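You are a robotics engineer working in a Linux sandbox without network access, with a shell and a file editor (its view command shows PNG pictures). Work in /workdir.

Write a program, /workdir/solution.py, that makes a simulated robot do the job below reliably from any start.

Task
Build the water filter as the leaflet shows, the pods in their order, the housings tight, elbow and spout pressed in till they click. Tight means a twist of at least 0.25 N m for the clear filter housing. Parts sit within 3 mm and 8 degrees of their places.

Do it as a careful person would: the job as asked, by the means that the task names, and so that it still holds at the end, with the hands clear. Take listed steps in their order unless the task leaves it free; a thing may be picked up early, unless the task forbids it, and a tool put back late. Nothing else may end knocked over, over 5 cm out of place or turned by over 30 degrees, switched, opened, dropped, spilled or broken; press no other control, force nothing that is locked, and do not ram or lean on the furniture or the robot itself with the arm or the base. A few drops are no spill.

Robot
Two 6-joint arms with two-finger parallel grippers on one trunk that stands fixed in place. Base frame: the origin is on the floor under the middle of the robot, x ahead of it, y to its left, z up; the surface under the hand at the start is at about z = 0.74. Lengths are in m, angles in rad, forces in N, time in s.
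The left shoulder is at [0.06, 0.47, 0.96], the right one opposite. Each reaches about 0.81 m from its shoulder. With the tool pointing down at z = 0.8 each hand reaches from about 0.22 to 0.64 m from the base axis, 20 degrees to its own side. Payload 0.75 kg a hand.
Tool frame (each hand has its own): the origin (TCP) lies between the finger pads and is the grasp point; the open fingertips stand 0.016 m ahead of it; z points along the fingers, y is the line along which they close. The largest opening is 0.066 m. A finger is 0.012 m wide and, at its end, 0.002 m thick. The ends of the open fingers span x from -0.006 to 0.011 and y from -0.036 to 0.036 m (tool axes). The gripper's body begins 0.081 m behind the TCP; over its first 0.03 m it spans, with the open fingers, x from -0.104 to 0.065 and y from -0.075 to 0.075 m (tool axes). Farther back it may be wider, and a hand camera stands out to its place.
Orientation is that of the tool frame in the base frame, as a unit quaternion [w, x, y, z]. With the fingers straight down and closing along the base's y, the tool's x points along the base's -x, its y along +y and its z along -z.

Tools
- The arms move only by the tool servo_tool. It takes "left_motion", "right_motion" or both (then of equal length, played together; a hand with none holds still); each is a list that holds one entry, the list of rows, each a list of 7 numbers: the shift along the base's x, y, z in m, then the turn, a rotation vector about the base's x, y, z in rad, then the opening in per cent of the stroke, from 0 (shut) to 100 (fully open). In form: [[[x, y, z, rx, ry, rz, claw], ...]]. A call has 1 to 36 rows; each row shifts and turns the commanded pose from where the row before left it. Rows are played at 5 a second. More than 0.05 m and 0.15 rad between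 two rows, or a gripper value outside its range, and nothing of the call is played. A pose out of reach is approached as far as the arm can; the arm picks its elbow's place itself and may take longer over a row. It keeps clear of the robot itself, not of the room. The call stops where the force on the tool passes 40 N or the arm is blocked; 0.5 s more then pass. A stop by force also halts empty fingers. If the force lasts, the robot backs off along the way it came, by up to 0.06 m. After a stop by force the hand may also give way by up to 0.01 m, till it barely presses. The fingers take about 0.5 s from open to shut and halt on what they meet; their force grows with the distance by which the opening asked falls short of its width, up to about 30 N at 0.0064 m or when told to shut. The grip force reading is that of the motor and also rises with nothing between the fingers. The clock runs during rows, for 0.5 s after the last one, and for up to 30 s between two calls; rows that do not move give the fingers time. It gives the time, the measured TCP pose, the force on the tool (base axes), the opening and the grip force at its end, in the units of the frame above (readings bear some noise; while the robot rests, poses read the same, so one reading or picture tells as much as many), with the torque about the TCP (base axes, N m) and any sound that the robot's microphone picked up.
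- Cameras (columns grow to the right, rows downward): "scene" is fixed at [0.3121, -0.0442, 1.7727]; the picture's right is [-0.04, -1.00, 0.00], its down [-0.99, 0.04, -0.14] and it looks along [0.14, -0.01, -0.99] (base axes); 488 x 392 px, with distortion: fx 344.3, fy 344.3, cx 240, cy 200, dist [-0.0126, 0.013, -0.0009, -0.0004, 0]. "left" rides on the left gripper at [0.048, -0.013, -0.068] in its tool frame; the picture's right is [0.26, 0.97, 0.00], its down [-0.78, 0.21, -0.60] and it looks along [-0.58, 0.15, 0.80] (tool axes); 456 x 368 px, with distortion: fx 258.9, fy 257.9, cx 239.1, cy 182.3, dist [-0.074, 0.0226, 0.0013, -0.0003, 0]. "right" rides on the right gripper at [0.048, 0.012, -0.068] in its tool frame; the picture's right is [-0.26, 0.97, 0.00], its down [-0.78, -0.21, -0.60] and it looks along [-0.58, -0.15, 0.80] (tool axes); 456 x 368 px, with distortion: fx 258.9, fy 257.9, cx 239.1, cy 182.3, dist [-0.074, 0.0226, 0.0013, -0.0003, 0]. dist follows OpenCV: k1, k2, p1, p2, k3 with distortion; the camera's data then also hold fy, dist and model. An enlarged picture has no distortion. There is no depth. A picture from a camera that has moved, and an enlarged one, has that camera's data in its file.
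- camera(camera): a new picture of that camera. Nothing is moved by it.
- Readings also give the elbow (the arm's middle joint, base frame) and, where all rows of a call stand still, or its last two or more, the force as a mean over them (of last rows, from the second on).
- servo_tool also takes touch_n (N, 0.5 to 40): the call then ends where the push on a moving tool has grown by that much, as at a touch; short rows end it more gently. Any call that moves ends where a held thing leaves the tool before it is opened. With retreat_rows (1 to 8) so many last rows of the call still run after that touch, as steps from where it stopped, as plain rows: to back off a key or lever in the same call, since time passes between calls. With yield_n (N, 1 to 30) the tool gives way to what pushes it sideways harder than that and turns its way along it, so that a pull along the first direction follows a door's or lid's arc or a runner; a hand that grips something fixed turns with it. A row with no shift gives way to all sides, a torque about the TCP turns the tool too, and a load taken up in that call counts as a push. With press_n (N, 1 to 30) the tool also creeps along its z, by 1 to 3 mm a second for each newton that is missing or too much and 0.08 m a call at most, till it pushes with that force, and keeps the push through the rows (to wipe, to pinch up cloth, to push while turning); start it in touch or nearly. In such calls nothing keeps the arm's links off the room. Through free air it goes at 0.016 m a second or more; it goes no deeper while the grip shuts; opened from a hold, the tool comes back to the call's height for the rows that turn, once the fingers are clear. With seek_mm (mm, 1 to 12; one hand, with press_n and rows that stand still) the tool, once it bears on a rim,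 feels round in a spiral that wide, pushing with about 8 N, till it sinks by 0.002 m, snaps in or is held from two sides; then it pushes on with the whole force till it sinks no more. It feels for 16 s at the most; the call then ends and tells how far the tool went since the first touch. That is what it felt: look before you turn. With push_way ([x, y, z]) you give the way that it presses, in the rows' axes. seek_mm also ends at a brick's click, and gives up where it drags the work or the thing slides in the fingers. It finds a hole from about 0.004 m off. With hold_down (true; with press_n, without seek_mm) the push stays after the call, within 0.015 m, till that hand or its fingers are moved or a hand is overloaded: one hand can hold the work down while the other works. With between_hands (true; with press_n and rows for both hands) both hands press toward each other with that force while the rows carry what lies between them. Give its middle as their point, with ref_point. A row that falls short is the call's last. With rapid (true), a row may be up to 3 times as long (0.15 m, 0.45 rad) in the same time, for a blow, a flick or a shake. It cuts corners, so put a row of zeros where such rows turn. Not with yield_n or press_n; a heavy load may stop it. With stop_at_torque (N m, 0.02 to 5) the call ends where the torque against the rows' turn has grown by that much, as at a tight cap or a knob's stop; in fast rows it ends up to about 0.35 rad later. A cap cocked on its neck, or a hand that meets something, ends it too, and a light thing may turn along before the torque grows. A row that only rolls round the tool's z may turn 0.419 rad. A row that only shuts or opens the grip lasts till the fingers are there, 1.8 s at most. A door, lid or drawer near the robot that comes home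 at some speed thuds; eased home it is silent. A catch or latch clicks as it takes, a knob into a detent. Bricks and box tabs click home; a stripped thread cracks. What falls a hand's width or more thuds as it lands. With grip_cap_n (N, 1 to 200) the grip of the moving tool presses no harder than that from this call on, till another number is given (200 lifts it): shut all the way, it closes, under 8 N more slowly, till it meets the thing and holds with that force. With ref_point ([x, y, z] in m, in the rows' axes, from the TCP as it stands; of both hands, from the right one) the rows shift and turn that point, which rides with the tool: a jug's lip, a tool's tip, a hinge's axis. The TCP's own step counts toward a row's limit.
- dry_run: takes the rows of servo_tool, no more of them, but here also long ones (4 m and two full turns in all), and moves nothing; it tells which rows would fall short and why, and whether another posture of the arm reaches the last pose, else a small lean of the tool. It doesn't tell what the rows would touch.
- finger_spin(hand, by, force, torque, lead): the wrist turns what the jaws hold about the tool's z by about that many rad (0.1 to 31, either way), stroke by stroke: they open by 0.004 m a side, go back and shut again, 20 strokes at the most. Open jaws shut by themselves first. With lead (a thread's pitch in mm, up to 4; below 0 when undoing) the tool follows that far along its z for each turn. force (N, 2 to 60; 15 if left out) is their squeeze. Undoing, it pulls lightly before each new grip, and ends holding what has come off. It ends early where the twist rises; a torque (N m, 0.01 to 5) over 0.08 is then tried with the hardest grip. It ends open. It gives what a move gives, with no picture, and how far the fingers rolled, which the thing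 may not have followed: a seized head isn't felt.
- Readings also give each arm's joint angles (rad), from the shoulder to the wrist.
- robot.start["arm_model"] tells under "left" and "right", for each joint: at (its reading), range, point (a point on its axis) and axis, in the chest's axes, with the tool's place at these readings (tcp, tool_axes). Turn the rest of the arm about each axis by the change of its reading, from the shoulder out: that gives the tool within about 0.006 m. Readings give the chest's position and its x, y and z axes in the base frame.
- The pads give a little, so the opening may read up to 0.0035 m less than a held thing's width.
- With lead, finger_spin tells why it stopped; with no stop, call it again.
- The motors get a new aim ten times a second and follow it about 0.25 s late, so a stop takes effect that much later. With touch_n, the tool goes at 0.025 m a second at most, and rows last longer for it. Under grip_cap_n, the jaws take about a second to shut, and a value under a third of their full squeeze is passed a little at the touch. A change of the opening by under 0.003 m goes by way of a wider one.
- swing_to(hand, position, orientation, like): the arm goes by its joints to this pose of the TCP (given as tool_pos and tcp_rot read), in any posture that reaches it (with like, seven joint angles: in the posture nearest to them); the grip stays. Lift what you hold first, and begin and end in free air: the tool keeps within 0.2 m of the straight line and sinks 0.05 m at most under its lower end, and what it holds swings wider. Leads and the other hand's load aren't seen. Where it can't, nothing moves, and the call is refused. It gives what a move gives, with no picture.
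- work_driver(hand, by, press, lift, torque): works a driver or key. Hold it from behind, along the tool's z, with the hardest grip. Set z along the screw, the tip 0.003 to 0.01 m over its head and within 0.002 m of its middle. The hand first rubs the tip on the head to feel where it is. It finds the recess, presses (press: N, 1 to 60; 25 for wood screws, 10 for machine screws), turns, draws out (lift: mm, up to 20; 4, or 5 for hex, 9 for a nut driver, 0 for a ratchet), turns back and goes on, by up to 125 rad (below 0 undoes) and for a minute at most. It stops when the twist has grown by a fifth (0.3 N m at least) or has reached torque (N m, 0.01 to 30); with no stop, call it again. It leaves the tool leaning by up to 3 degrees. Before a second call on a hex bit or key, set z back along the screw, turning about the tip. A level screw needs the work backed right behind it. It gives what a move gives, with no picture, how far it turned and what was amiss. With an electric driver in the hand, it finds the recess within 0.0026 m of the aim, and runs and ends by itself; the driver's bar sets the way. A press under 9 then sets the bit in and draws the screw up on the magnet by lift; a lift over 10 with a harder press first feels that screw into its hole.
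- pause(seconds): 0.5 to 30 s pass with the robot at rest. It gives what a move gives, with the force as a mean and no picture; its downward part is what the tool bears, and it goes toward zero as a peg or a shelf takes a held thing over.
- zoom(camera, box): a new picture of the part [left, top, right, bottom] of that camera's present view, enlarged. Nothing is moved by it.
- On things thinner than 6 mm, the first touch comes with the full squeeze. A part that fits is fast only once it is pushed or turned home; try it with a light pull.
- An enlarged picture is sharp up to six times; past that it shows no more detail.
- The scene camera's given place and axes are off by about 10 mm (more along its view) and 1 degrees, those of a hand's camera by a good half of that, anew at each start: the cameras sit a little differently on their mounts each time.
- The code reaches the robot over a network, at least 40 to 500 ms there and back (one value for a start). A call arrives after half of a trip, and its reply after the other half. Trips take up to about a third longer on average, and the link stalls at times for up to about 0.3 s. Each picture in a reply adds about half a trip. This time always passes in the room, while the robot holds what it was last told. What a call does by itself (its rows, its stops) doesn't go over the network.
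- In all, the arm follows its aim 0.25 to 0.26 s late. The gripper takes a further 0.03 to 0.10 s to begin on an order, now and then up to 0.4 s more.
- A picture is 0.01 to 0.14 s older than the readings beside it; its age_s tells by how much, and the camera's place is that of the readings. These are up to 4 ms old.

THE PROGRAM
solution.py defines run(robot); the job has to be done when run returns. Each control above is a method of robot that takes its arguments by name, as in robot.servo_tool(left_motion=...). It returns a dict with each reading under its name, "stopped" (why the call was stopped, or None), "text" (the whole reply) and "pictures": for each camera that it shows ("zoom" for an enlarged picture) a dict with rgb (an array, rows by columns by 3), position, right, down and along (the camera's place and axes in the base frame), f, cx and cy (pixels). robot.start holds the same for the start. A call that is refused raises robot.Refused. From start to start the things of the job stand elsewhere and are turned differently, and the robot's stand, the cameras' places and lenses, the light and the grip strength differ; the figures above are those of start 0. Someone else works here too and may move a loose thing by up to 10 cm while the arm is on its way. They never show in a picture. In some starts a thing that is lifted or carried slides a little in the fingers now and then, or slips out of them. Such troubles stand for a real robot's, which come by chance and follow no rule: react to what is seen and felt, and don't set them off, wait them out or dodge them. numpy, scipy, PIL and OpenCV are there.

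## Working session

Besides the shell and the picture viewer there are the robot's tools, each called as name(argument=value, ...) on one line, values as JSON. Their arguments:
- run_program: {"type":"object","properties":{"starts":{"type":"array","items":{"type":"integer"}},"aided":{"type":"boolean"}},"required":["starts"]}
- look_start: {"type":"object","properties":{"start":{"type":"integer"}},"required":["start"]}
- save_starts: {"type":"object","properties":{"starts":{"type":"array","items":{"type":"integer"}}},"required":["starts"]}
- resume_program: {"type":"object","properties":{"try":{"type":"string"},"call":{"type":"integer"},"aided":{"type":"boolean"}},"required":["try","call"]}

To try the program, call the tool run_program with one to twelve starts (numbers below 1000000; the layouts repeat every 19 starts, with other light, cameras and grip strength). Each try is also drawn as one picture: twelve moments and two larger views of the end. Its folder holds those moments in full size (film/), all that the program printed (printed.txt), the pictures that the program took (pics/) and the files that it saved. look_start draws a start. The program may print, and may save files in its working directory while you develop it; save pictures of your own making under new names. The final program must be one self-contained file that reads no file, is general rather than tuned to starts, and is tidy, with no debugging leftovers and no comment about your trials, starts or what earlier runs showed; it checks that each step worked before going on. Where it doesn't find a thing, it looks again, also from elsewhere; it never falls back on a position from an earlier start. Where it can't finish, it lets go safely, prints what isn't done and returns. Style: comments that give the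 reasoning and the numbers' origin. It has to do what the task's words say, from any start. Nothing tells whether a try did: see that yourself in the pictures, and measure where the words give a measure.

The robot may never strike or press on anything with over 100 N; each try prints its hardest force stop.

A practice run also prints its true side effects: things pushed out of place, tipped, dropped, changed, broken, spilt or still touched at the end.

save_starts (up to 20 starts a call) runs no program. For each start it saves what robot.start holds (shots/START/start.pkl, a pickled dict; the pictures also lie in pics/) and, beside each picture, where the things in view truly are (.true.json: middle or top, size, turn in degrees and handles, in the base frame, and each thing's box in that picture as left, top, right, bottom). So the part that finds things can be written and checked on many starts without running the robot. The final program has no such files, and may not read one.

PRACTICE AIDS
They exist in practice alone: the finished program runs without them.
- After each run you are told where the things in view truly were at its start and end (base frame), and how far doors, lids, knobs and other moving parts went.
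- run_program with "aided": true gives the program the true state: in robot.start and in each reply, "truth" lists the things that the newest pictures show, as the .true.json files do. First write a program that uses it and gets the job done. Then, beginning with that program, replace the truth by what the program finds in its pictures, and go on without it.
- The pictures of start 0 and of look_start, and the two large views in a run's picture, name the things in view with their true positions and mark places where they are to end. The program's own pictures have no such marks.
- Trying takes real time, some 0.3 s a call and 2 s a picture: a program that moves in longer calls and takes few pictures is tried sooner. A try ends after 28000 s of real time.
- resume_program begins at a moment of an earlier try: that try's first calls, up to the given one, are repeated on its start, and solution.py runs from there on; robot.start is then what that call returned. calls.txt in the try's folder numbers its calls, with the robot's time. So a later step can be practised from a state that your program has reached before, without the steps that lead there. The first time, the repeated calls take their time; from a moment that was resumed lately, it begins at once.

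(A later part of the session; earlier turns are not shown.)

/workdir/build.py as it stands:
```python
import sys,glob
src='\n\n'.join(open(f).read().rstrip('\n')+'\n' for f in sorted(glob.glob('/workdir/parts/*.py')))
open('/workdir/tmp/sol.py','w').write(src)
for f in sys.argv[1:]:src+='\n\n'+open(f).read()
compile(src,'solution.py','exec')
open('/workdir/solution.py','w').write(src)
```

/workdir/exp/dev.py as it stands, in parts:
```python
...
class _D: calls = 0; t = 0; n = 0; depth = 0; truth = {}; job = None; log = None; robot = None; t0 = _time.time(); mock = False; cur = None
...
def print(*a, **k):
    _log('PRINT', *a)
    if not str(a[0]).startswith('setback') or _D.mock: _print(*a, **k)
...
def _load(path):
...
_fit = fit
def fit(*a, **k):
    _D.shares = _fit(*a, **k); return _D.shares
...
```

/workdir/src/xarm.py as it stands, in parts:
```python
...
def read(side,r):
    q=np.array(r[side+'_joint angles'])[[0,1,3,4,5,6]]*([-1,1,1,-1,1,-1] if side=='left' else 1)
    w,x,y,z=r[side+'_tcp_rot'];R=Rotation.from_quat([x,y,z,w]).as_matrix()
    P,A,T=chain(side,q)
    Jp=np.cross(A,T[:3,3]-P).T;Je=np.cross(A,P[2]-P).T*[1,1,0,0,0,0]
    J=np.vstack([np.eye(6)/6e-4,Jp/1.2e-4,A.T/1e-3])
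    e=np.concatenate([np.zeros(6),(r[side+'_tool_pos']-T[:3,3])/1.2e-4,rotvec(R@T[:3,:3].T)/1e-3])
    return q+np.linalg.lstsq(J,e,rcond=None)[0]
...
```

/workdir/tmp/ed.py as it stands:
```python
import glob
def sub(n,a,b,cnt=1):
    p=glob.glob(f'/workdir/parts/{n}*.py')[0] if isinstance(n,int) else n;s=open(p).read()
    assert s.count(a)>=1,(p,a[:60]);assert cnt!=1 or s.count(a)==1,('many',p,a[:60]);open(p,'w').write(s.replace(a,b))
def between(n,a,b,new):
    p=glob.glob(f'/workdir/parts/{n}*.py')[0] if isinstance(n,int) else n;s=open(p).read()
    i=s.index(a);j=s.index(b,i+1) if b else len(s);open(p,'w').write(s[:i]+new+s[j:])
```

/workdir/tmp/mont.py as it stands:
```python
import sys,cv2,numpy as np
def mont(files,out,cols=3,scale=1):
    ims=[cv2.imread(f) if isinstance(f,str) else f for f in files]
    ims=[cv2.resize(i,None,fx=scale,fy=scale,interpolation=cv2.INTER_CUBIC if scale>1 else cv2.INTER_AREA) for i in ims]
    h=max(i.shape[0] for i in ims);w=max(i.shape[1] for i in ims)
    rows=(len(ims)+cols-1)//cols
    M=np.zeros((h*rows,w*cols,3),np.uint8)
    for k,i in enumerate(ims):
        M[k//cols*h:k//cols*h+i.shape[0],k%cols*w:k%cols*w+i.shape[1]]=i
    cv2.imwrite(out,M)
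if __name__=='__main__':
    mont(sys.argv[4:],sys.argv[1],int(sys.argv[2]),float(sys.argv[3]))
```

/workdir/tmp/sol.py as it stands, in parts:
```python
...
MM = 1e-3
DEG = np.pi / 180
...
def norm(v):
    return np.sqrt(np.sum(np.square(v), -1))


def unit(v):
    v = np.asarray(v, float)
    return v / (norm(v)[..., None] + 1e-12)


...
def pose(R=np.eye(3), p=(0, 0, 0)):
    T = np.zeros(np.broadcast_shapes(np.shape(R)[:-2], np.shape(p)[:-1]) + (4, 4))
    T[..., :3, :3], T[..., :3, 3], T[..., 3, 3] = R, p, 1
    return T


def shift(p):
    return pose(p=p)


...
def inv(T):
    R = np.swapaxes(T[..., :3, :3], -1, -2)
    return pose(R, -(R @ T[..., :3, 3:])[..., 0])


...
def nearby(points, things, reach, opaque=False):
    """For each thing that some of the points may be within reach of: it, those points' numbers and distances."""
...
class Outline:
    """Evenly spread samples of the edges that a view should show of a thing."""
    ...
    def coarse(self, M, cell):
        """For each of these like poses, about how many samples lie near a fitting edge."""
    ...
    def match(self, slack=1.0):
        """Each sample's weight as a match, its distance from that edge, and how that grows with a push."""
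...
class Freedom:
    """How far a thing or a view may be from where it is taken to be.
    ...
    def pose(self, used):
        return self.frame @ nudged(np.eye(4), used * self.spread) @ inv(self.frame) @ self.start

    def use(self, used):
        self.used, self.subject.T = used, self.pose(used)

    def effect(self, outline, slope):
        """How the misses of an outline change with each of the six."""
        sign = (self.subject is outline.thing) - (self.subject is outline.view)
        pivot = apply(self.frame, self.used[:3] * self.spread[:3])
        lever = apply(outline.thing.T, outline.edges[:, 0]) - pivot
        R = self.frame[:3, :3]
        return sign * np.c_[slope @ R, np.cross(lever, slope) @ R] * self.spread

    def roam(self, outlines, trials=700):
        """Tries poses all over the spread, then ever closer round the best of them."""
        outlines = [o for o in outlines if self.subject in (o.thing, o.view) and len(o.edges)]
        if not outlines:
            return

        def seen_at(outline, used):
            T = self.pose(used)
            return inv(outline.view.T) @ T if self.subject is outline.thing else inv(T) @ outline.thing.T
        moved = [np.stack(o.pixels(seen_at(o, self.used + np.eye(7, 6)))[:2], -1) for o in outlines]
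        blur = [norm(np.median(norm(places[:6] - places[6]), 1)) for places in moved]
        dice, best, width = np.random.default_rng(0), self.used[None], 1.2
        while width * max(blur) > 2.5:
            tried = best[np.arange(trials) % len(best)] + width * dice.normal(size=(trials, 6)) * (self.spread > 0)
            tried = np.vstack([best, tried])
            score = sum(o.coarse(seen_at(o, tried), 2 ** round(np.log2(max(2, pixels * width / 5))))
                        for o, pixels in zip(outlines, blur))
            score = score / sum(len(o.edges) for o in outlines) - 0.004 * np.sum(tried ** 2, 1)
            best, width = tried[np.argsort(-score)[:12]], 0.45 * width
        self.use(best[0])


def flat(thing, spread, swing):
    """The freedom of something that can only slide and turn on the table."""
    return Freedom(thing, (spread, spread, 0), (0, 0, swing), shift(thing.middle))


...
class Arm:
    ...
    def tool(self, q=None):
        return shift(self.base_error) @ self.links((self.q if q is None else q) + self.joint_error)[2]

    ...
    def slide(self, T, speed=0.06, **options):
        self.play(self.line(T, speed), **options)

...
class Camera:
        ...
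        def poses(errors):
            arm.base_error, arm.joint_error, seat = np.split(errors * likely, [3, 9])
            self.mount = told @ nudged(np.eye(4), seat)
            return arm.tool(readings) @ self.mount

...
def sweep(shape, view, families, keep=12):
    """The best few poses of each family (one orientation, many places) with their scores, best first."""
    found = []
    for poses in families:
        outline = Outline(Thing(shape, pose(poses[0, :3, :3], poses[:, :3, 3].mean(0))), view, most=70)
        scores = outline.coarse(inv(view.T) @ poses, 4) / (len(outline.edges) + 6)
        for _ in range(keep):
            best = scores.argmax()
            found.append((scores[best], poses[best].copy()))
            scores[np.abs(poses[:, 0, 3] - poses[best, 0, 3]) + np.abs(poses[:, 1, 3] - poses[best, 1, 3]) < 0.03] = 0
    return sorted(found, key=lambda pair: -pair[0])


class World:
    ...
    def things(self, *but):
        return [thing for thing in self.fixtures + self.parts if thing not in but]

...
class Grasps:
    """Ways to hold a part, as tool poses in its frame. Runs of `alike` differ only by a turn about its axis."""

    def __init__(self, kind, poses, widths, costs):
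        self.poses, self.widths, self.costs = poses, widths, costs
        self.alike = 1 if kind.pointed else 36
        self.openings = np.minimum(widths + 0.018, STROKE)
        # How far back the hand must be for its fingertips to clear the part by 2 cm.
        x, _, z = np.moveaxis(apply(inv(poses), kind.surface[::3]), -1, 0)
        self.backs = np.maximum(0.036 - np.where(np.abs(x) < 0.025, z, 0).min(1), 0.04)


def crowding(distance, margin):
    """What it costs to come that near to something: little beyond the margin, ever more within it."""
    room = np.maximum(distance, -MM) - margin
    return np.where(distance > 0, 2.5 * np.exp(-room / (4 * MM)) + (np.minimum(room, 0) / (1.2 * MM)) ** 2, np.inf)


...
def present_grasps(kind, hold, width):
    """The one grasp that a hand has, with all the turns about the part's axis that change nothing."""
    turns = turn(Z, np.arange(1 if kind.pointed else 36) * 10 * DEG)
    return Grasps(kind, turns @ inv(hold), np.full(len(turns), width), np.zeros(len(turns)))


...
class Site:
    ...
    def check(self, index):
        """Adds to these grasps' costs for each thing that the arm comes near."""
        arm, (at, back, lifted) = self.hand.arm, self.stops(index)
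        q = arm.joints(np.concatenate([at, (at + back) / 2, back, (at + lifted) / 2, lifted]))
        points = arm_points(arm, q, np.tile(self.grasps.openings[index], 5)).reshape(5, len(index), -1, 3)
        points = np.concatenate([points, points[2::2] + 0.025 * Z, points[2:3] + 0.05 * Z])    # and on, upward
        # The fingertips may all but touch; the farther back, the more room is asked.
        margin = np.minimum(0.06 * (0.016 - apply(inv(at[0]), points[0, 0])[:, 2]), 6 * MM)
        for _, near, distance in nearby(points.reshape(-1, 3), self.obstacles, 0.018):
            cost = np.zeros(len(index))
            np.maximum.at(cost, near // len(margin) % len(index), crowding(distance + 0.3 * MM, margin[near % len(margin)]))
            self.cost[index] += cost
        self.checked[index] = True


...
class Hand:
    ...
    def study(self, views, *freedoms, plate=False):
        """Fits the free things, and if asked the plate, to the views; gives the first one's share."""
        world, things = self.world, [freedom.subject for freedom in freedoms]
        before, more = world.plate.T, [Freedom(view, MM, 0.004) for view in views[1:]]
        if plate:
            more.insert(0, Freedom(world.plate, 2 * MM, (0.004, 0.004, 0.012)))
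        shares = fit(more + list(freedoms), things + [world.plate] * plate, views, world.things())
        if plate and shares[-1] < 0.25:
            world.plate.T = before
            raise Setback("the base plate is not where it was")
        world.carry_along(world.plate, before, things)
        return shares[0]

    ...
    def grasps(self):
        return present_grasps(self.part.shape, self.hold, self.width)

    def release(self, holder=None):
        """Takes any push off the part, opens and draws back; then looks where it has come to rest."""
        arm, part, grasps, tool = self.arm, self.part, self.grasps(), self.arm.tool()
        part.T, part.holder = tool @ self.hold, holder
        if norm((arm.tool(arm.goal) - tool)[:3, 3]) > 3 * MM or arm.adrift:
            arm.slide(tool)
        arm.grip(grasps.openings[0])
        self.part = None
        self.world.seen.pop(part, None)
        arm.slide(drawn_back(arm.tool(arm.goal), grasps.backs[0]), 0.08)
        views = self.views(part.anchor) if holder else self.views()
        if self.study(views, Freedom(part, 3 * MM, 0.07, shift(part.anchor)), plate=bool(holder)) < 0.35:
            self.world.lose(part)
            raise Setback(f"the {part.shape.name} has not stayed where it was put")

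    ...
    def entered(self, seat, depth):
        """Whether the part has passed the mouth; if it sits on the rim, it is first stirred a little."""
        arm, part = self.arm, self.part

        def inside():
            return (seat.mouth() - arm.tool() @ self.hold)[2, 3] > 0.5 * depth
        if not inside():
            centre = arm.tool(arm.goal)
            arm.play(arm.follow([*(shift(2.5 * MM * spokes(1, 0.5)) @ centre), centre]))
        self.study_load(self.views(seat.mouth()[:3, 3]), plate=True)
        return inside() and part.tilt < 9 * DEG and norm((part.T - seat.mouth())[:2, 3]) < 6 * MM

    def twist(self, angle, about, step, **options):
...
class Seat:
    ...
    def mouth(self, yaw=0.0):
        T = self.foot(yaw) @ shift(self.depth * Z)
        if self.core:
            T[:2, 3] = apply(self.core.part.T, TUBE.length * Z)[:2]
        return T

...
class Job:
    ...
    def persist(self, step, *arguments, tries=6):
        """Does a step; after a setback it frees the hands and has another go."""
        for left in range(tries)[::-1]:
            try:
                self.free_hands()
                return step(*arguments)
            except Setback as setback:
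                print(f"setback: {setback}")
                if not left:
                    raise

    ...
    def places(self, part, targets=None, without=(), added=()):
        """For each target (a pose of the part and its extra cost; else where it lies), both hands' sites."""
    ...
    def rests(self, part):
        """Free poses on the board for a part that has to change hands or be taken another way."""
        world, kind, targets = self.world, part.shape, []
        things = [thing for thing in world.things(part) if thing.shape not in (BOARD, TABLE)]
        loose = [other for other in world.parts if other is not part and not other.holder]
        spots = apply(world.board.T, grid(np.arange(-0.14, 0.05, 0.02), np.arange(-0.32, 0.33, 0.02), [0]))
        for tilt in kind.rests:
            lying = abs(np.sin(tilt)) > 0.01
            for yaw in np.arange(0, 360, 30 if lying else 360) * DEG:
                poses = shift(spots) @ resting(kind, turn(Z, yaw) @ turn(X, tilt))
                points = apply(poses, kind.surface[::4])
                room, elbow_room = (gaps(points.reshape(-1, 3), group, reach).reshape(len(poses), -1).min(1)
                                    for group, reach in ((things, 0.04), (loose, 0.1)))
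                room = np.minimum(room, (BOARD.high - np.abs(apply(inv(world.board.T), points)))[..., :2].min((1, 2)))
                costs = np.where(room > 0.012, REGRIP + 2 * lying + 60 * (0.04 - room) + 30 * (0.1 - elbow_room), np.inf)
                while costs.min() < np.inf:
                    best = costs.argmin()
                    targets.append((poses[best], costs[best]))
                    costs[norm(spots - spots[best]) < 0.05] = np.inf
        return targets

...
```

View /workdir/tmp/m.png

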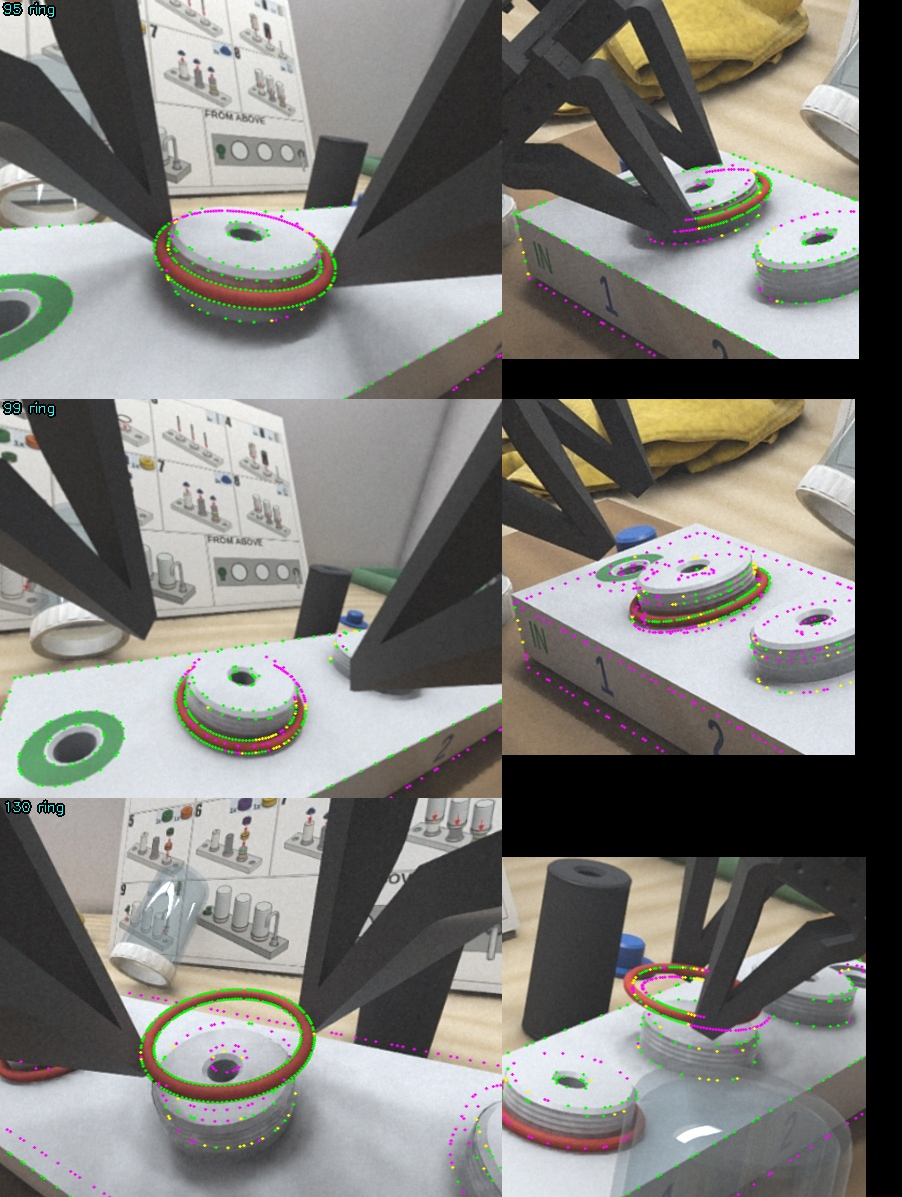

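```bash
cd /workdir; cat exp/draw.py; cat > tmp/p1.py <<'E'
exec(open('/workdir/tmp/ed.py').read())
between(30,'    def roam(','def flat(','''    def roam(self, outlines, trials=900):
        """Tries poses all over the spread, then ever closer round the best of them, and refines the last few."""
        outlines = [o for o in outlines if self.subject in (o.thing, o.view) and len(o.edges)]
        if not outlines:
            return

        def seen_at(outline, used):
            T = self.pose(used)
            return inv(outline.view.T) @ T if self.subject is outline.thing else inv(T) @ outline.thing.T
        moved = [np.stack(o.pixels(seen_at(o, self.used + np.eye(7, 6)))[:2], -1) for o in outlines]
        blur = [norm(np.median(norm(places[:6] - places[6]), 1)) for places in moved]
        motion = np.hstack([(places[:6] - places[6]).reshape(6, -1) for places in moved])
        metric = np.linalg.qr(motion.T, "r").T / np.sqrt(motion.shape[1] / 2)    # turns a change into pixels
        dice, best, width = np.random.default_rng(0), self.used[None], 1.3
        while width * max(blur) > 3:
            tried = best[np.arange(trials) % len(best)] + width * dice.normal(size=(trials, 6)) * (self.spread > 0)
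            tried = np.vstack([best, tried])
            score = sum(o.coarse(seen_at(o, tried), 2 ** round(np.log2(max(2, pixels * width / 6))))
                        for o, pixels in zip(outlines, blur))
            score = score / sum(len(o.edges) for o in outlines) - 0.003 * np.sum(tried ** 2, 1)
            best, width = tried[peaks(score, tried @ metric, max(2, 0.2 * width * max(blur)), 12)], 0.5 * width
        outcomes = []
        for start in [self.used, *best[:4]]:
            self.use(start)
            refine([self], outlines, (2.5, 1.7, 1.2))
            outcomes.append((sum(o.match()[0].sum() for o in outlines) - 0.3 * self.used @ self.used, self.used))
        self.use(max(outcomes, key=lambda pair: pair[0])[1])


def peaks(scores, places, apart, most):
    """The numbers of the best scores whose places are that far apart."""
    scores, found = np.array(scores, float), []
    while len(found) < most and scores.max() > -np.inf:
        found.append(scores.argmax())
        scores[norm(places - places[found[-1]]) < apart] = -np.inf
    return found


''')
between(30,'def fit(',None,'''def refine(freedoms, outlines, slacks):
    """Gauss-Newton steps on the edges' misses, with ever less slack in matching them."""
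    for slack in slacks:
        used = np.concatenate([freedom.used for freedom in freedoms])
        knowledge, pull = np.eye(len(used)), used.copy()
        for outline in outlines:
            weight, miss, slope = outline.match(slack)
            J = np.hstack([freedom.effect(outline, slope) for freedom in freedoms])
            knowledge += J.T * weight @ J
            pull += J.T @ (weight * miss)
        for k, (freedom, new) in enumerate(zip(freedoms, (used - np.linalg.solve(knowledge, pull)).reshape(-1, 6))):
            freedom.use(new)
            freedom.knowledge = knowledge[6 * k:6 * k + 6, 6 * k:6 * k + 6]


def fit(freedoms, things, views, others=(), roam=True):
    """Moves what is free till the things' edges lie on those in the views.

    Gives, for each thing, the share of its edges that were found.
    """
    def outlines(most):
        return [Outline(thing, view, [*things, *others], most) for thing in things for view in views]
    if roam:
        rough = outlines(160)
        for freedom in freedoms:
            freedom.roam(rough)
    fine = outlines(300)
    refine(freedoms, fine, (1.7, 1.3, 1, 1) if roam else (2.5, 2, 1.5, 1.2, 1, 1))
    found = {thing: np.concatenate([o.match()[0] for o in fine if o.thing is thing]) for thing in things}
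    return [found[thing].sum() / (len(found[thing]) + 6) for thing in things]
''')
between(70,'        before, more = world.plate.T','        if plate and shares[-1]','''        before, eyes = world.plate.T, [Freedom(view, 1.2 * MM, 0.004) for view in views[1:]]
        base = [Freedom(world.plate, 2 * MM, (0.004, 0.004, 0.012))] if plate else []
        for freedom, view in zip(base + eyes, views) if plate else ():
            fit([freedom], [world.plate], [view], world.things())
        shares = fit(freedoms, things, views, world.things())
        if plate:
            shares = fit([*base, *eyes, *freedoms], [*things, world.plate], views, world.things(), roam=False)
''')
sub(50,'''        for _ in range(keep):
            best = scores.argmax()
            found.append((scores[best], poses[best].copy()))
            scores[np.abs(poses[:, 0, 3] - poses[best, 0, 3]) + np.abs(poses[:, 1, 3] - poses[best, 1, 3]) < 0.03] = 0
''','''        good = np.flatnonzero(scores >= 0.5 * scores.max())
        found += [(scores[k], poses[k].copy()) for k in good[peaks(scores[good], poses[good, :2, 3], 0.024, keep)]]
''')
sub(80,'''                while costs.min() < np.inf:
                    best = costs.argmin()
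                    targets.append((poses[best], costs[best]))
                    costs[norm(spots - spots[best]) < 0.05] = np.inf
''','''                targets += [(poses[k], costs[k]) for k in peaks(-costs, spots, 0.05, 30)]
''')
E
python tmp/p1.py; python build.py exp/dev.py
cat > tmp/rs.py <<'E'
"""replay saved studies: python tmp/rs.py RUN [calls..] -> tmp/v/NNNN.jpg"""
exec(open('/workdir/tmp/dl.py').read())
run_=sys.argv[1];fs=sorted(glob.glob(f'/workdir/runs/{run_}/v/0*.pkl')) if len(sys.argv)<3 else [f'/workdir/runs/{run_}/v/{int(c):04d}.pkl' for c in sys.argv[2:]]
os.makedirs('tmp/v',exist_ok=True);os.chdir('tmp');_D.mock=False;_D.log=sys.stdout
for f in fs:
    h,views,fr,plate=_load(f);_D.calls=int(f[-8:-4]);_D.job=h;t=time.process_time()
    try:h.study(views,*fr,plate=plate)
    except Setback as e:print(e)
    _D.t=time.process_time()-t
E
python tmp/rs.py 025_start8 | cut -c1-170
```

```text
def draw(view, things, others=(), scale=1.0, about=None, size=None, text=''):
    lo,hi=view.low,view.high
    if about is not None:
        c=apply(inv(view.T),about);u=c[:2]/c[2]*view.f;w=view.f*size/2/c[2];lo,hi=u-w,u+w;scale=scale/(2*w)
    W,H=((hi-lo)*scale+.01).astype(int);g=(np.stack(np.meshgrid(np.arange(W),np.arange(H)),-1)/scale+lo)/view.f
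    im=np.zeros((H,W,3),np.uint8)
    for p in view.pictures:
        k1,k2,p1,p2,_=p.get('dist',np.zeros(5));x,y=g[...,0],g[...,1];r=x*x+y*y;k=1+k1*r+k2*r*r
        m=np.stack([(x*k+2*p1*x*y+p2*(r+2*x*x))*p['f']+p['cx']-.5,(y*k+p1*(r+2*y*y)+2*p2*x*y)*p.get('fy',p['f'])+p['cy']-.5],-1).astype(np.float32)
        cv2.remap(np.ascontiguousarray(np.asarray(p['rgb'],np.uint8)[...,::-1]),m,None,cv2.INTER_LINEAR,im,cv2.BORDER_TRANSPARENT)
    im=np.clip(im*(235/max(np.quantile(im[::4,::4],.98),80)),0,255).astype(np.uint8)
    for t in things:
        o=Outline(t,view,[*things,*others],300)
        if not len(o.edges):continue
        for u,w in zip((o.project()[0]-lo)*scale,o.match()[0]):
            cv2.circle(im,(int(u[0]*8),int(u[1]*8)),7,(0,255,0) if w>.5 else (0,255,255) if w>.25 else (255,0,255),-1,cv2.LINE_AA,3)
    if view.T[2,1]>0 and view.T[2,3]<1.5:im=im[::-1,::-1].copy()
    cv2.putText(im,text,(3,13),0,.45,(0,0,0),3);cv2.putText(im,text,(3,13),0,.45,(255,255,0),1)
    return im
  70    0.0 study share [0.76] | ring d[ 0.1 -0.   0.6] r0.3 tilt 0.3 
  74    0.1 study share [0.83] | ring d[ 1.2 -0.1 -0.1] r0.5 tilt 1.0 
  77    0.1 study share [0.89 0.7 ] | ring d[-0.3  0.2  0. ] r0.0 tilt 0.1 | plate [-0.8  0.3  0.5  2.5  3.   3.8] 
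  81    0.3 study share [0.89 0.69] | ring d[-0.   0.   0.1] r0.1 tilt 0.6 | plate [ 0.2  0.2 -0.1  0.3  0.6  0. ] 
  85    0.3 study share [0.62 0.64] | ring d[-0.2  0.1  0.1] r9.8 tilt 9.8 | plate [ 0.1  0.   0.   0.4 -0.5  0.4] 
  88    0.3 study share [0.9  0.67] | ring d[ 0.   0.  -0.1] r1.1 tilt 10.7 | plate [-0.1 -0.5 -0.4 -0.  -0.3 -1. ] 
  92    0.3 study share [0.89 0.69] | ring d[ 0.1 -0.1 -0.1] r0.1 tilt 0.4 | plate [-0.2  0.2  0.5  0.1  1.1  1.5] 
  95    0.3 study share [0.6  0.68] | ring d[-0.   0.1  0.1] r0.1 tilt 0.6 | plate [-0.2  0.5 -0.3  0.7 -0.6 -0.2] 
  99    0.3 study share [0.72 0.67] | ring d[-0.1 -0.1 -6.4] r0.4 tilt 0.2 | plate [-0.  -0.3  0.  -1.2  0.  -1.6] 
 117    0.3 study share [0.77] | ring d[-2.1 -1.2 -1. ] r0.8 tilt 0.8 
 119    0.1 study share [0.77] | ring d[-2.1 -1.2 -1. ] r0.7 tilt 0.7 
 123    0.1 study share [0.81] | ring d[0.7 0.9 0.5] r1.1 tilt 1.5 
 126    0.1 study share [0.87 0.64] | ring d[-0.2 -0.1  0.1] r0.2 tilt 0.5 | plate [-1.4 -1.  -0.6 -2.   3.9 -5.9] 
 130    0.3 study share [0.87 0.63] | ring d[-0.1 -0.   0. ] r0.0 tilt 0.2 | plate [-6.2 -1.4 -0.7 -1.1  1.7 -6. ] 
 135    0.3 study share [0.86 0.65] | ring d[-0.3 -0.2  0.3] r0.4 tilt 0.4 | plate [-4.2 -1.   0.3 -1.5  1.2 -4.2] 
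 141    0.3 study share [0.86 0.58] | ring d[-0.4 -0.3  0.4] r0.5 tilt 0.8 | plate [-4.1  0.6  1.9 -2.5  0.8  3.2] 
 146    0.3 study share [0.87 0.62] | ring d[-0.4 -0.2  0.3] r0.6 tilt 0.7 | plate [-6.6  0.8  1.4 -1.8  3.8 -6.2] 
 151    0.3 study share [0.46] | ring d[ 5.7  2.4 -3.4] r16.0 tilt 15.6 
 154    0.1 study share [0.89 0.6 ] | ring d[-0.4 -0.1  0.2] r0.3 tilt 19.4 | plate [-6.7 -1.9  2.4  0.6 -0.7  0.1] 
 157    0.3 study share [0.87 0.62] | ring d[-1.1 -0.6  0.3] r0.5 tilt 0.7 | plate [-4.5 -0.7  1.4 -0.3  1.5 -3.1] 
 163    0.4 study share [0.86 0.61] | ring d[-0.7 -0.4  0.3] r0.2 tilt 0.7 | plate [-3.2  0.9  1.2 -1.4  1.  -1.3] 
 167    0.5 study share [0.59 0.56] | ring d[-1.  -0.6  0.3] r11.4 tilt 11.0 | plate [-1.3  0.6  0.5 -0.5 -0.  -2.4] 
 170    0.3 study share [0.68 0.64] | ring d[-0.1 -0.7  0.2] r6.2 tilt 18.0 | plate [-3.2 -1.1  0.4  1.2  0.1  1.6] 
```

```bash
cd /workdir; cat > tmp/p1.py <<'E'
exec(open('/workdir/tmp/ed.py').read())
sub(60,'''    """Ways to hold a part, as tool poses in its frame. Runs of `alike` differ only by a turn about its axis."""

    def __init__(self, kind, poses, widths, costs):
        self.poses, self.widths, self.costs = poses, widths, costs
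''','''    """Ways to hold a part, as tool poses in its frame. Runs of `alike` differ only by a turn about its axis.

    leeway is how much sooner than the part the fingertips may touch down.
    """

    def __init__(self, kind, poses, widths, costs, leeway=0.3 * MM):
        self.poses, self.widths, self.costs, self.leeway = poses, widths, costs, leeway
''')
sub(60,'np.zeros(len(turns)))','np.zeros(len(turns)), 6 * MM)')
sub(60,'''        for _, near, distance in nearby(points.reshape(-1, 3), self.obstacles, 0.018):
            cost = np.zeros(len(index))
            np.maximum.at(cost, near // len(margin) % len(index), crowding(distance + 0.3 * MM, margin[near % len(margin)]))
''','''        leeway = np.where(margin < 1.5 * MM, self.grasps.leeway, 0)
        for _, near, distance in nearby(points.reshape(-1, 3), self.obstacles, 0.018):
            cost, (_, grasp, point) = np.zeros(len(index)), np.unravel_index(near, points.shape[:3])
            np.maximum.at(cost, grasp, crowding(distance + leeway[point], margin[point]))
''')
sub(70,'''        return inside() and part.tilt < 9 * DEG and norm((part.T - seat.mouth())[:2, 3]) < 6 * MM
''','''        if not inside() or part.tilt > 13 * DEG or norm((part.T - seat.mouth())[:2, 3]) > 6 * MM:
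            return False
        if part.tilt > 4 * DEG:     # one side hangs on the rim: ease it off
            arm.slide(shift(-3 * MM * unit(part.T[:3, 2] * (1 - Z))) @ arm.tool(arm.goal))
        return True
''')
sub(70,'> 3 * MM or arm.adrift','> 4.5 * MM or arm.adrift')
E
python tmp/p1.py; python build.py exp/dev.py
```

```text
(no output)
```

run_program(starts=[2,3,8], aided=true)

```text
start 2: the program ran to its end; ended at 938 s after 576 calls; force stops 0; side effects: none; picture: runs/026_start2/film.png
truly, at the start (base frame, m): red sealing ring middle [0.34, 0.17, 0.762], turned -90.0 degrees; steel core tube middle [0.48, -0.265, 0.809], turned -90.0 degrees; blue end cap middle [0.411, 0.146, 0.76], turned 134.0 degrees; red sealing ring middle [0.34, 0.08, 0.762], turned -90.0 degrees; steel core tube middle [0.533, -0.265, 0.809], turned -90.0 degrees; blue end cap middle [0.589, 0.182, 0.76], turned -12.0 degrees; red sealing ring middle [0.34, -0.01, 0.762], turned -90.0 degrees; steel core tube middle [0.586, -0.265, 0.809], turned -90.0 degrees; blue end cap middle [0.419, -0.117, 0.76], turned -139.0 degrees; white cartridge middle [0.683, -0.258, 0.759], turned 92.0 degrees; black cartridge middle [0.691, -0.173, 0.76], turned 90.0 degrees; orange mineral pod middle [0.278, -0.189, 0.757], turned 35.0 degrees; green mineral pod middle [0.278, -0.094, 0.757], turned 102.0 degrees; yellow mineral pod middle [0.361, -0.237, 0.762], turned 42.0 degrees; purple mineral pod middle [0.432, -0.261, 0.762], turned -9.0 degrees; clear filter housing middle [0.471, 0.247, 0.808], turned 1.0 degrees
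truly, at the end (base frame, m): red sealing ring middle [0.548, 0.061, 0.784], turned -145.0 degrees; steel core tube middle [0.548, 0.061, 0.833], turned 5.0 degrees; blue end cap middle [0.411, 0.146, 0.76], turned 134.0 degrees; red sealing ring middle [0.549, -0.03, 0.784], turned -66.0 degrees; steel core tube middle [0.546, -0.026, 0.834], turned -42.0 degrees; blue end cap middle [0.589, 0.182, 0.76], turned -12.0 degrees; red sealing ring middle [0.548, -0.119, 0.784], turned -80.0 degrees; steel core tube middle [0.548, -0.12, 0.833], turned -13.0 degrees; blue end cap middle [0.419, -0.117, 0.76], turned -139.0 degrees; white cartridge middle [0.548, 0.062, 0.836], turned -91.0 degrees; black cartridge middle [0.699, 0.006, 0.76], turned -159.0 degrees; orange mineral pod middle [0.277, -0.189, 0.757], turned 36.0 degrees; green mineral pod middle [0.278, -0.094, 0.757], turned 102.0 degrees; yellow mineral pod middle [0.361, -0.237, 0.762], turned 42.0 degrees; purple mineral pod middle [0.432, -0.261, 0.762], turned -9.0 degrees; clear filter housing middle [0.471, 0.247, 0.808], turned 1.0 degrees
not done: black cartridge at station 2, orange pod at station 3, green pod at station 3, yellow pod at station 3, purple pod at station 3, cap at station 1, cap at station 2, cap at station 3, housing at station 2, housing at station 1, housing at station 3, elbow, spout

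start 3: the program ran to its end; ended at 295 s after 182 calls; force stops 0; side effects: none; picture: runs/026_start3/film.png
truly, at the start (base frame, m): red sealing ring middle [0.34, 0.17, 0.762], turned -90.0 degrees; steel core tube middle [0.48, -0.265, 0.809], turned -90.0 degrees; blue end cap middle [0.332, 0.26, 0.76], turned 129.0 degrees; red sealing ring middle [0.34, 0.08, 0.762], turned -90.0 degrees; steel core tube middle [0.533, -0.265, 0.809], turned -90.0 degrees; blue end cap middle [0.585, 0.196, 0.76], turned -10.0 degrees; red sealing ring middle [0.34, -0.01, 0.762], turned -90.0 degrees; steel core tube middle [0.586, -0.265, 0.809], turned -90.0 degrees; blue end cap middle [0.268, -0.039, 0.748], turned 31.0 degrees; white cartridge middle [0.401, -0.272, 0.792], turned -18.0 degrees; black cartridge middle [0.661, -0.102, 0.78], turned 137.0 degrees; orange mineral pod middle [0.355, -0.078, 0.762], turned -158.0 degrees; green mineral pod middle [0.46, -0.161, 0.762], turned -116.0 degrees; yellow mineral pod middle [0.279, -0.305, 0.757], turned -107.0 degrees; purple mineral pod middle [0.456, -0.037, 0.762], turned -95.0 degrees; clear filter housing middle [0.533, 0.285, 0.808], turned -103.0 degrees
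truly, at the end (base frame, m): red sealing ring middle [0.547, 0.06, 0.784], turned -126.0 degrees; steel core tube middle [0.48, -0.265, 0.809], turned -90.0 degrees; blue end cap middle [0.332, 0.26, 0.76], turned 129.0 degrees; red sealing ring middle [0.549, 0.06, 0.788], turned -137.0 degrees; steel core tube middle [0.533, -0.265, 0.809], turned -90.0 degrees; blue end cap middle [0.585, 0.196, 0.76], turned -10.0 degrees; red sealing ring middle [0.34, -0.01, 0.762], turned -90.0 degrees; steel core tube middle [0.586, -0.265, 0.809], turned -90.0 degrees; blue end cap middle [0.268, -0.039, 0.748], turned 31.0 degrees; white cartridge middle [0.401, -0.272, 0.792], turned -19.0 degrees; black cartridge middle [0.661, -0.102, 0.78], turned 137.0 degrees; orange mineral pod middle [0.355, -0.078, 0.762], turned -158.0 degrees; green mineral pod middle [0.46, -0.161, 0.762], turned -117.0 degrees; yellow mineral pod middle [0.279, -0.305, 0.757], turned -107.0 degrees; purple mineral pod middle [0.456, -0.037, 0.762], turned -95.0 degrees; clear filter housing middle [0.533, 0.285, 0.808], turned -103.0 degrees
not done: ring at station 1, ring at station 2, ring at station 3, tube at station 1, tube at station 2, tube at station 3, white cartridge at station 1, black cartridge at station 2, orange pod at station 3, green pod at station 3, yellow pod at station 3, purple pod at station 3, cap at station 1, cap at station 2, cap at station 3, housing at station 2, housing at station 1, housing at station 3, elbow, spout

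start 8: the program ran to its end; ended at 1640 s after 1018 calls; force stops 0; side effects: none; picture: runs/026_start8/film.png
truly, at the start (base frame, m): red sealing ring middle [0.34, 0.17, 0.762], turned -90.0 degrees; steel core tube middle [0.48, -0.265, 0.809], turned -90.0 degrees; blue end cap middle [0.429, 0.075, 0.76], turned -178.0 degrees; red sealing ring middle [0.34, 0.08, 0.762], turned -90.0 degrees; steel core tube middle [0.533, -0.265, 0.809], turned -90.0 degrees; blue end cap middle [0.588, 0.204, 0.76], turned 52.0 degrees; red sealing ring middle [0.34, -0.01, 0.762], turned -90.0 degrees; steel core tube middle [0.586, -0.265, 0.809], turned -90.0 degrees; blue end cap middle [0.679, -0.186, 0.748], turned -106.0 degrees; white cartridge middle [0.303, -0.315, 0.792], turned 121.0 degrees; black cartridge middle [0.646, -0.085, 0.78], turned 67.0 degrees; orange mineral pod middle [0.439, -0.132, 0.762], turned 93.0 degrees; green mineral pod middle [0.281, -0.084, 0.758], turned -98.0 degrees; yellow mineral pod middle [0.27, -0.204, 0.756], turned 74.0 degrees; purple mineral pod middle [0.415, -0.214, 0.762], turned 65.0 degrees; clear filter housing middle [0.701, 0.12, 0.796], turned -95.0 degrees
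truly, at the end (base frame, m): red sealing ring middle [0.547, 0.06, 0.784], turned -142.0 degrees; blue end cap middle [0.545, -0.031, 0.884], turned -51.0 degrees; red sealing ring middle [0.545, -0.031, 0.784], turned -82.0 degrees; blue end cap middle [0.547, 0.06, 0.884], turned 112.0 degrees; red sealing ring middle [0.545, -0.12, 0.784], turned -121.0 degrees; blue end cap middle [0.545, -0.121, 0.883], turned -104.0 degrees; white cartridge middle [0.547, 0.06, 0.836], turned 13.0 degrees; black cartridge middle [0.545, -0.031, 0.836], turned 65.0 degrees; orange mineral pod middle [0.545, -0.12, 0.806], turned 54.0 degrees; green mineral pod middle [0.546, -0.121, 0.826], turned -180.0 degrees; yellow mineral pod middle [0.546, -0.121, 0.846], turned -40.0 degrees; purple mineral pod middle [0.546, -0.121, 0.865], turned 112.0 degrees; clear filter housing middle [0.474, 0.246, 0.808], turned 158.0 degrees; clear filter housing middle [0.42, -0.085, 0.808], turned -150.0 degrees; clear filter housing middle [0.546, -0.031, 0.843], turned 122.0 degrees; green inlet elbow middle [0.412, -0.335, 0.78], turned -90.0 degrees
not done: housing at station 1, housing at station 3, elbow, spout
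```

```bash
cd /workdir; cat > tmp/sm.py <<'E'
"""python tmp/sm.py RUNPREFIX : compact log summary"""
import sys,glob,re
for f in sorted(glob.glob(f'/workdir/runs/{sys.argv[1]}*/log.txt')):
    o=f.split('/')[-2]+': '
    for l in open(f):
        m=re.match(r'\s*(\d+)\s+\S+\s+(\S+) *(.*)',l)
        if not m:continue
        c,k,r=m.groups()
        if k=='fill':w=r.split();o+=' %s%s@%s'%(w[0][:3],w[-1] if 'station' in r else '',c)
        elif k=='relay':o+=' (relay %s@%s)'%(r.split('@')[0],c)
        elif k=='lose':o+=' <lose %s@%s>'%(r.split('@')[0],c)
        elif k=='PRINT':o+='\n   !!%s %s\n  '%(c,r[:90].replace('setback: ',''))
        elif k=='STOP' and 'torque' not in r.split('|')[0]:o+=' <STOP@%s %s>'%(c,r.split('|')[0][11:70])
        elif k=='HEARD':o+=' <%s@%s>'%(r[:14].strip(': '),c)
        elif k=='entered' and 'False' in r:o+=' x'
        elif k in('END','Traceback'):o+=' '+k+'@'+c+' '+r
    print(o)
E
python tmp/sm.py 026
cat > tmp/lg.sh <<'E'
# sh tmp/lg.sh RUN FROM TO [grep] [width]
awk -v a=$2 -v b=$3 '$1+0>=a && $1+0<=b' /workdir/runs/$1/log.txt | grep -E "${4:-.}" | sed -E 's/^ *([0-9]+) +[0-9.]+ +/\1 /; s/ +/ /g; s/\[ /[/g; s/ \]/]/g; s/\([0-9]+c [0-9.]+s\)//; s/ yaw -?0.0//; s/study share //' | cut -c1-${5:-200}
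E
sh tmp/lg.sh 026_start3 66 110 "study|PRINT|enter|adv"
```

```text
026_start2:  rin1@62 rin2@90 rin3@120 tub1@148 tub2@182 tub3@220 whi1@250 bla2@290 x x x x
   !!388 the black cartridge does not go in
   bla2@398 x x x x
   !!485 the black cartridge does not go in
   bla2@494 x x <thud@573> <lose black cartridge@575>
   !!575 the black cartridge has not stayed where it was put
  
   !!575 not done: black cartridge at station 2, orange pod at station 3, green pod at station 3, y
   END@576 7 seats; real 1653s cpu 119s
026_start3:  rin1@62
   !!100 the ring at station 1 does not sit right
   rin1@101 x
   !!142 the ring at station 1 does not sit right
   rin1@145 <lose housing@149>
   !!181 the ring at station 1 does not sit right
  
   !!181 not done: ring at station 1, ring at station 2, ring at station 3, tube at station 1, tube
   END@182 0 seats; real 510s cpu 79s
026_start8:  rin1@62 rin2@91 rin3@123
   !!152 the ring at station 3 does not sit right
   rin3@153 x x tub1@206 tub2@241 tub3@271 whi1@300 bla2@349 ora3@390 gre3@421 yel3@456 pur3@486 cap1@520 cap2@551 x x x x
   !!617 the cap does not go in
   cap2@626 x
   !!684 the base plate is not where it was
   cap2@694 cap3@740 hou2@773 hou1@914
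   !!941 the base plate is not where it was
   hou1@951 (relay housing@955)
   !!992 the base plate is not where it was
   hou1@1001 <STOP@1016 stopped in row 8 (left hand): the held thing left the tool;>
   !!1016 the left arm stopped: stopped in row 8 (left hand): the held thing left the tool;
  
   !!1016 not done: housing at station 1, housing at station 3, elbow, spout
   <lose housing@1016> END@1018 16 seats; real 3296s cpu 173s
70 [0.79] | ring d[0.4 -1.3 1.9] r0.9 tilt 0.9 TRUE err [-1.4 -0.2 1.9] tilt 0
72 [0.77] | ring d[0.3 -1.3 1.6] r1.0 tilt 1.0 TRUE err [-1.4 -0.2 1.6] tilt 0
73 advance -> off [-0.3 0.6 0.7] 0.4deg F [-2.6 3.7 3.4] 
76 [0.86] | ring d[1.5 -2.1 0.3] r0.8 tilt 0.6 TRUE err [-0.6 -0.2 1.4] tilt 1
79 [0.9 0.68] | ring d[-0.2 0.1 0.1] r0.2 tilt 0.3 | plate [-1.3 0. 1.4 2.8 2.7 4.1] | vs mouth [1.5 2.6 16.] foot [1.5 2.5 30.] TRUE err [-0.4 -0.5 -0.3] tilt 0
85 [0.89 0.68] | ring d[0. -0. -0.] r0.0 tilt 0.3 | plate [-0. 0.1 -0.2 0.6 1. 1.2] | vs mouth [-0.7 -1.3 7.9] foot [-0.6 -1.4 21.9] TRUE err [0.4 -0.4 -0.4] tilt 0
90 [0.88 0.67] | ring d[-0. 0. 0.] r0.1 tilt 0.5 | plate [0.1 -0.2 0. 0.1 -0. -0.8] | vs mouth [-0.8 0. 6.7] foot [-0.8 -0. 20.7] TRUE err [0.2 -0. -0.6] tilt 0
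92 advance -> off [1.1 -0.8 3.2] 0.5deg F [-0.4 1.4 6.9] 
94 [0.6 0.61] | ring d[-0. 0.1 0.1] r11.2 tilt 11.3 | plate [0.1 0.1 -0.3 -0. -0.8 1.1] | vs mouth [0.8 -0.6 -4.8] foot [0.8 -0.6 9.2] TRUE err [0.2 0.1 -0.1] tilt 12
95 entered -> True 
100 [0.74 0.68] | ring d[1.7 -1.7 0.6] r7.9 tilt 18.1 | plate [0.4 0. 0. -1.4 -0.6 -0.4] | vs mouth [1.3 -1.3 -5.4] foot [1.4 -1.4 8.6] TRUE err [-0.1 0.1 0.2] tilt 18
100 PRINT setback: the ring at station 1 does not sit right
109 [0.81] | ring d[-0.3 -1.2 1.4] r0.9 tilt 0.9 TRUE err [-1.5 -0. 1.4] tilt 0
110 advance -> off [1.3 0.5 0.7] 0.3deg F [-4.4 4.8 2.1] 
```

```bash
cd /workdir
grep CHECKPOINT runs/026_start8/log.txt | awk '{print $1,$2,$5,$(NF-4),$(NF-2),$NF}' | tr '\n' ';'; ls runs/026_start8 | head -40 | tr '\n' ' '; sed -n '300,310p' runs/026_start8/calls.txt | cut -c1-200; du -sh runs/026_start8; sh tmp/lg.sh 026_start8 390 421
```

```text
58 121.1 real 172s 51s 353MB;calls.txt ck_0058.pkl film film.png log.txt pics printed.txt solution.py v 300 488.1 s servo_tool
301 488.3 s zoom
302 488.7 s zoom
303 489.0 s zoom
304 489.3 s zoom
305 494.9 s servo_tool
306 497.1 s servo_tool
307 499.0 s servo_tool
308 499.2 s camera
309 501.5 s servo_tool
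310 501.7 s camera
460M	runs/026_start8
390 travel -> off [-1.1 -0.6 0.9] 1.2deg q [-0.4 -0.4 2.3 0.7 1.2 -1.8] 
390 fill orange pod at station 3
394 survey -> missing [] weak [] 
394 access -> orange pod@[437. -133. 762.] t0 [] 1.0 
394 plan -> right c1.8 [orange pod@[437. -133. 762.] t0 c1.2 hd77 tl25 q[0.6 0.6 1.7 0.6 0.5 -1.2]] [orange pod@[543. -123. 806.] t0 c0.6 hd39 tl25 q[0.6 0.7 1.3 0. 0.6 -0.1]] True 
394 pick R orange pod@[437. -133. 762.] t0 
394 reach_for R orange pod@[437. -133. 762.] t0 
395 travel -> off [-1. -2.4 -3.5] 0.4deg q [0.6 0.5 1.8 0.5 0.6 -1.2] 
397 settle -> off [0.3 -0.4 0.7] 0.3deg trim [3. -9. 2. -3. -1. 7.] 
398 [0.72] | orange pod d[0.4 -1.3 -1.] r0.4 tilt 0.4 TRUE err [3.5 -2.1 -1.] tilt 0
399 advance -> off [-0.5 -0.2 0.2] 0.4deg F [-4.1 -3.5 2.8] 
400 grip -> w 37.4 
402 [0.67] | orange pod d[-0.2 0.9 0.1] r0.3 tilt 0.7 TRUE err [2.7 -3.1 -0.7] tilt 0
403 travel -> off [-1.4 -0.9 -1.1] 0.5deg q [0.6 0.6 1.2 -0. 0.9 -0.1] 
403 insert R orange pod at station 3 -0.000
405 [0.65 0.74 0.62] | orange pod d[0.1 0. -0.3] r0.3 tilt 0.7 | tube d[-0.2 0.3 0.4] r0.2 tilt 0.2 | plate [-0.2 1.2 0.5 2.4 0.3 -2.5] | vs mouth [-1.4 -1.1 14.9] foot [-1. -2.2 103.9] TRUE err [3.2 
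409 settle -> off [-0.7 -0.1 -1.3] 0.1deg trim [2. -7. -9. -1. 6. 8.] 
411 [0.65 0.75 0.62] | orange pod d[0. -0. 0.] r0.0 tilt 0.2 | tube d[-0.4 -0.2 0.2] r0.2 tilt 0.2 | plate [-0.3 -0.3 -1.1 1.1 -0.4 -0.1] | vs mouth [-0.3 0.2 7.] foot [0.1 -0.9 96.] TRUE err [3.2 -0.
412 advance -> off [0.6 1.5 0.8] 0.4deg F [0.6 0.8 2.1] 
414 [0.66 0.68] | orange pod d[-0.4 -0.2 0.2] r0.2 tilt 0.6 | plate [-0.2 -0.7 0.6 0.6 0.7 0.5] | vs mouth [0.1 2.1 -8.5] foot [0.5 0.9 80.5] TRUE err [3.6 0.2 0.2] tilt 1
414 entered -> True 
416 advance -> off [-0.5 0.8 -0.1] 0.7deg F [-1.2 -1.8 1.9] 
416 release R base plate@[545. -32. 774.] t0
417 grip -> w 56.5 
420 [0.69 0.51] | orange pod d[0.7 0.4 -0.8] r0.6 tilt 0.3 | plate [0.4 -0.2 -0.5 -3.7 -0.8 -0.5] | vs mouth [-0.5 2.2 -89.2] foot [-0.2 1.4 -0.2] TRUE err [2.8 0.2 -0.5] tilt 0
421 travel -> off [-0. 1. 1.2] 0.6deg q [-0.4 -0.4 2.3 0.7 1.2 -1.8] 
421 fill green pod at station 3
```

```bash
cd /workdir; cat > tmp/tt.py <<'E'
import glob,os,sys,numpy as np
for r in sys.argv[1:]:
    C=[l.split() for l in open(f'runs/{r}/calls.txt') if l[0].isdigit()]
    fs=sorted((int(os.path.basename(f).strip('s')[:4]),os.path.getmtime(f)) for f in glob.glob(f'runs/{r}/v/*.jpg'))
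    rows=[]
    for (a,ta),(b,tb) in zip(fs,fs[1:]):
        c=C[a:b];rows.append([sum(x[3]=='zoom' for x in c),sum(x[3]=='camera' for x in c),sum(x[3]=='servo_tool' for x in c),float(C[b-1][1])-float(C[a-1][1]),tb-ta])
    R=np.array(rows)
    for part in np.array_split(R,4):print(r,np.linalg.lstsq(part[:,:4],part[:,4],rcond=None)[0].round(2),part.sum(0).round())
E
python tmp/tt.py 026_start8 026_start2; sh tmp/lg.sh 026_start2 294 345 "plan|study|enter|adv" 250 | sed 's/| plate \[[^]]*\]//; s/black cartridge//g'; python tmp/mont.py tmp/m.png 1 1 $(ls runs/026_start2/v/03[12]*.jpg | head -6 | tail -4)
```

```text
026_start8 [2.02 4.68 1.27 0.38] [ 64.  46. 111. 368. 622.]
026_start8 [ 1.68  1.81  3.99 -0.09] [ 56.  48. 122. 337. 629.]
026_start8 [ 1.7   1.02  4.54 -0.15] [ 52.  50. 121. 325. 629.]
026_start8 [  0.41 -10.83   7.03   0.81] [  46.   47.  193.  511. 1245.]
026_start2 [1.93 3.82 1.11 0.52] [ 35.  26.  57. 226. 346.]
026_start2 [1.7  1.48 2.72 0.16] [ 33.  27.  80. 232. 346.]
026_start2 [0.69 1.67 3.07 0.87] [ 29.  29.  74. 204. 472.]
026_start2 [ 4.12  0.94  7.23 -1.76] [ 28.  29.  70. 179. 333.]
294 plan -> right c6.0 [@[688. -186. 759.] t90 c1.2 hd10 tl31 q[0.5 1.1 0.8 -0.3 0.7 0.7]] [@[544. -42. 836.] t0 c4.8 hd-0 tl60 q[1. 0.9 1.2 -1.3 0.8 -1.4]] True 
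298 [0.73] |  d[-1.6 1.5 1.1] r0.1 tilt 89.9 TRUE err [-0.6 0.9 -0.] tilt 90
301 [0.75] |  d[-1.6 1.5 1.2] r0.1 tilt 89.9 TRUE err [-0.6 0.8 0.1] tilt 90
303 advance -> off [-0.4 2.2 -0.9] 0.1deg F [-11.7 -6.1 2.6] 
306 [0.62] |  d[1.5 1.8 -0.9] r1.8 tilt 89.4 TRUE err [-1.3 1.4 0.1] tilt 91
310 [0.8 0.76 0.59] |  d[0.2 0. -0.1] r0.2 tilt 0.3 | tube d[0.5 -2.1 0.1] r2.6 tilt 2.4  | vs mouth [-1.5 4.8 10.7] foot [0.8 -0.5 99.7] TRUE err [-0.2 -1.7 -0.6] tilt 180
316 [0.75 0.76 0.58] |  d[-0. -0. 0.1] r0.0 tilt 0.1 | tube d[0.2 -0.5 -0.1] r0.7 tilt 3.1  | vs mouth [-0.9 1.6 6.4] foot [1.9 -4.6 95.4] TRUE err [-0.2 -1.7 -0.9] tilt 180
319 [0.81 0.74 0.6] |  d[0. -0. -0.] r0.0 tilt 0.2 | tube d[0.2 -0.4 -0.1] r0.6 tilt 3.7  | vs mouth [0.4 1.2 8.4] foot [3.5 -5.4 97.4] TRUE err [0.4 -1.5 -0.9] tilt 180
321 advance -> off [1. 1.4 8.4] 1.2deg F [-0.6 -0.4 7.4] 
324 [0.76 0.7] |  d[-0.1 -0.1 0.] r0.2 tilt 0.8  | vs mouth [1.4 0.8 -0.1] foot [4.6 -5.9 88.9] TRUE err [0.1 -1. -0.4] tilt 179
324 entered -> False 
327 [0.8 0.77 0.59] |  d[0.1 0. -0.] r0.1 tilt 0.3 | tube d[-0.1 -0.7 -0.2] r0.7 tilt 4.4  | vs mouth [-1. 1. 5.5] foot [2.5 -6.3 94.5] TRUE err [-0.5 -1.1 0.3] tilt 179
333 [0.78 0.74 0.58] |  d[-0. -0. 0.] r0.0 tilt 0.1 | tube d[0.6 -1.1 -0.] r1.5 tilt 5.9  | vs mouth [-1.7 3.1 7.8] foot [3.1 -6.8 96.8] TRUE err [-0.2 -0.9 -0.5] tilt 180
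336 [0.78 0.75 0.58] |  d[0. 0. -0.] r0.0 tilt 0.2 | tube d[0.5 -0.8 -0.] r1.1 tilt 7.0  | vs mouth [-0.7 1.9 6.8] foot [4.9 -9.7 95.8] TRUE err [-0.2 -1.8 -0.5] tilt 180
340 [0.75 0.75 0.57] |  d[-0. -0. 0.1] r0.0 tilt 0.2 | tube d[-0.3 0.5 -0.1] r0.6 tilt 6.4  | vs mouth [0.5 -1.2 6.8] foot [5.6 -11.8 95.8] TRUE err [-0.5 -1.9 -0.5] tilt 180
342 advance -> off [1.4 1.2 8.3] 1.2deg F [0.1 -1.7 7.8] 
345 [0.76 0.64] |  d[-0.1 -0.1 -0.1] r0.3 tilt 0.8  | vs mouth [1.2 1.2 -1.1] foot [6.4 -9.3 87.9] TRUE err [-0.4 -1.7 -1.4] tilt 179
345 entered -> False 
```

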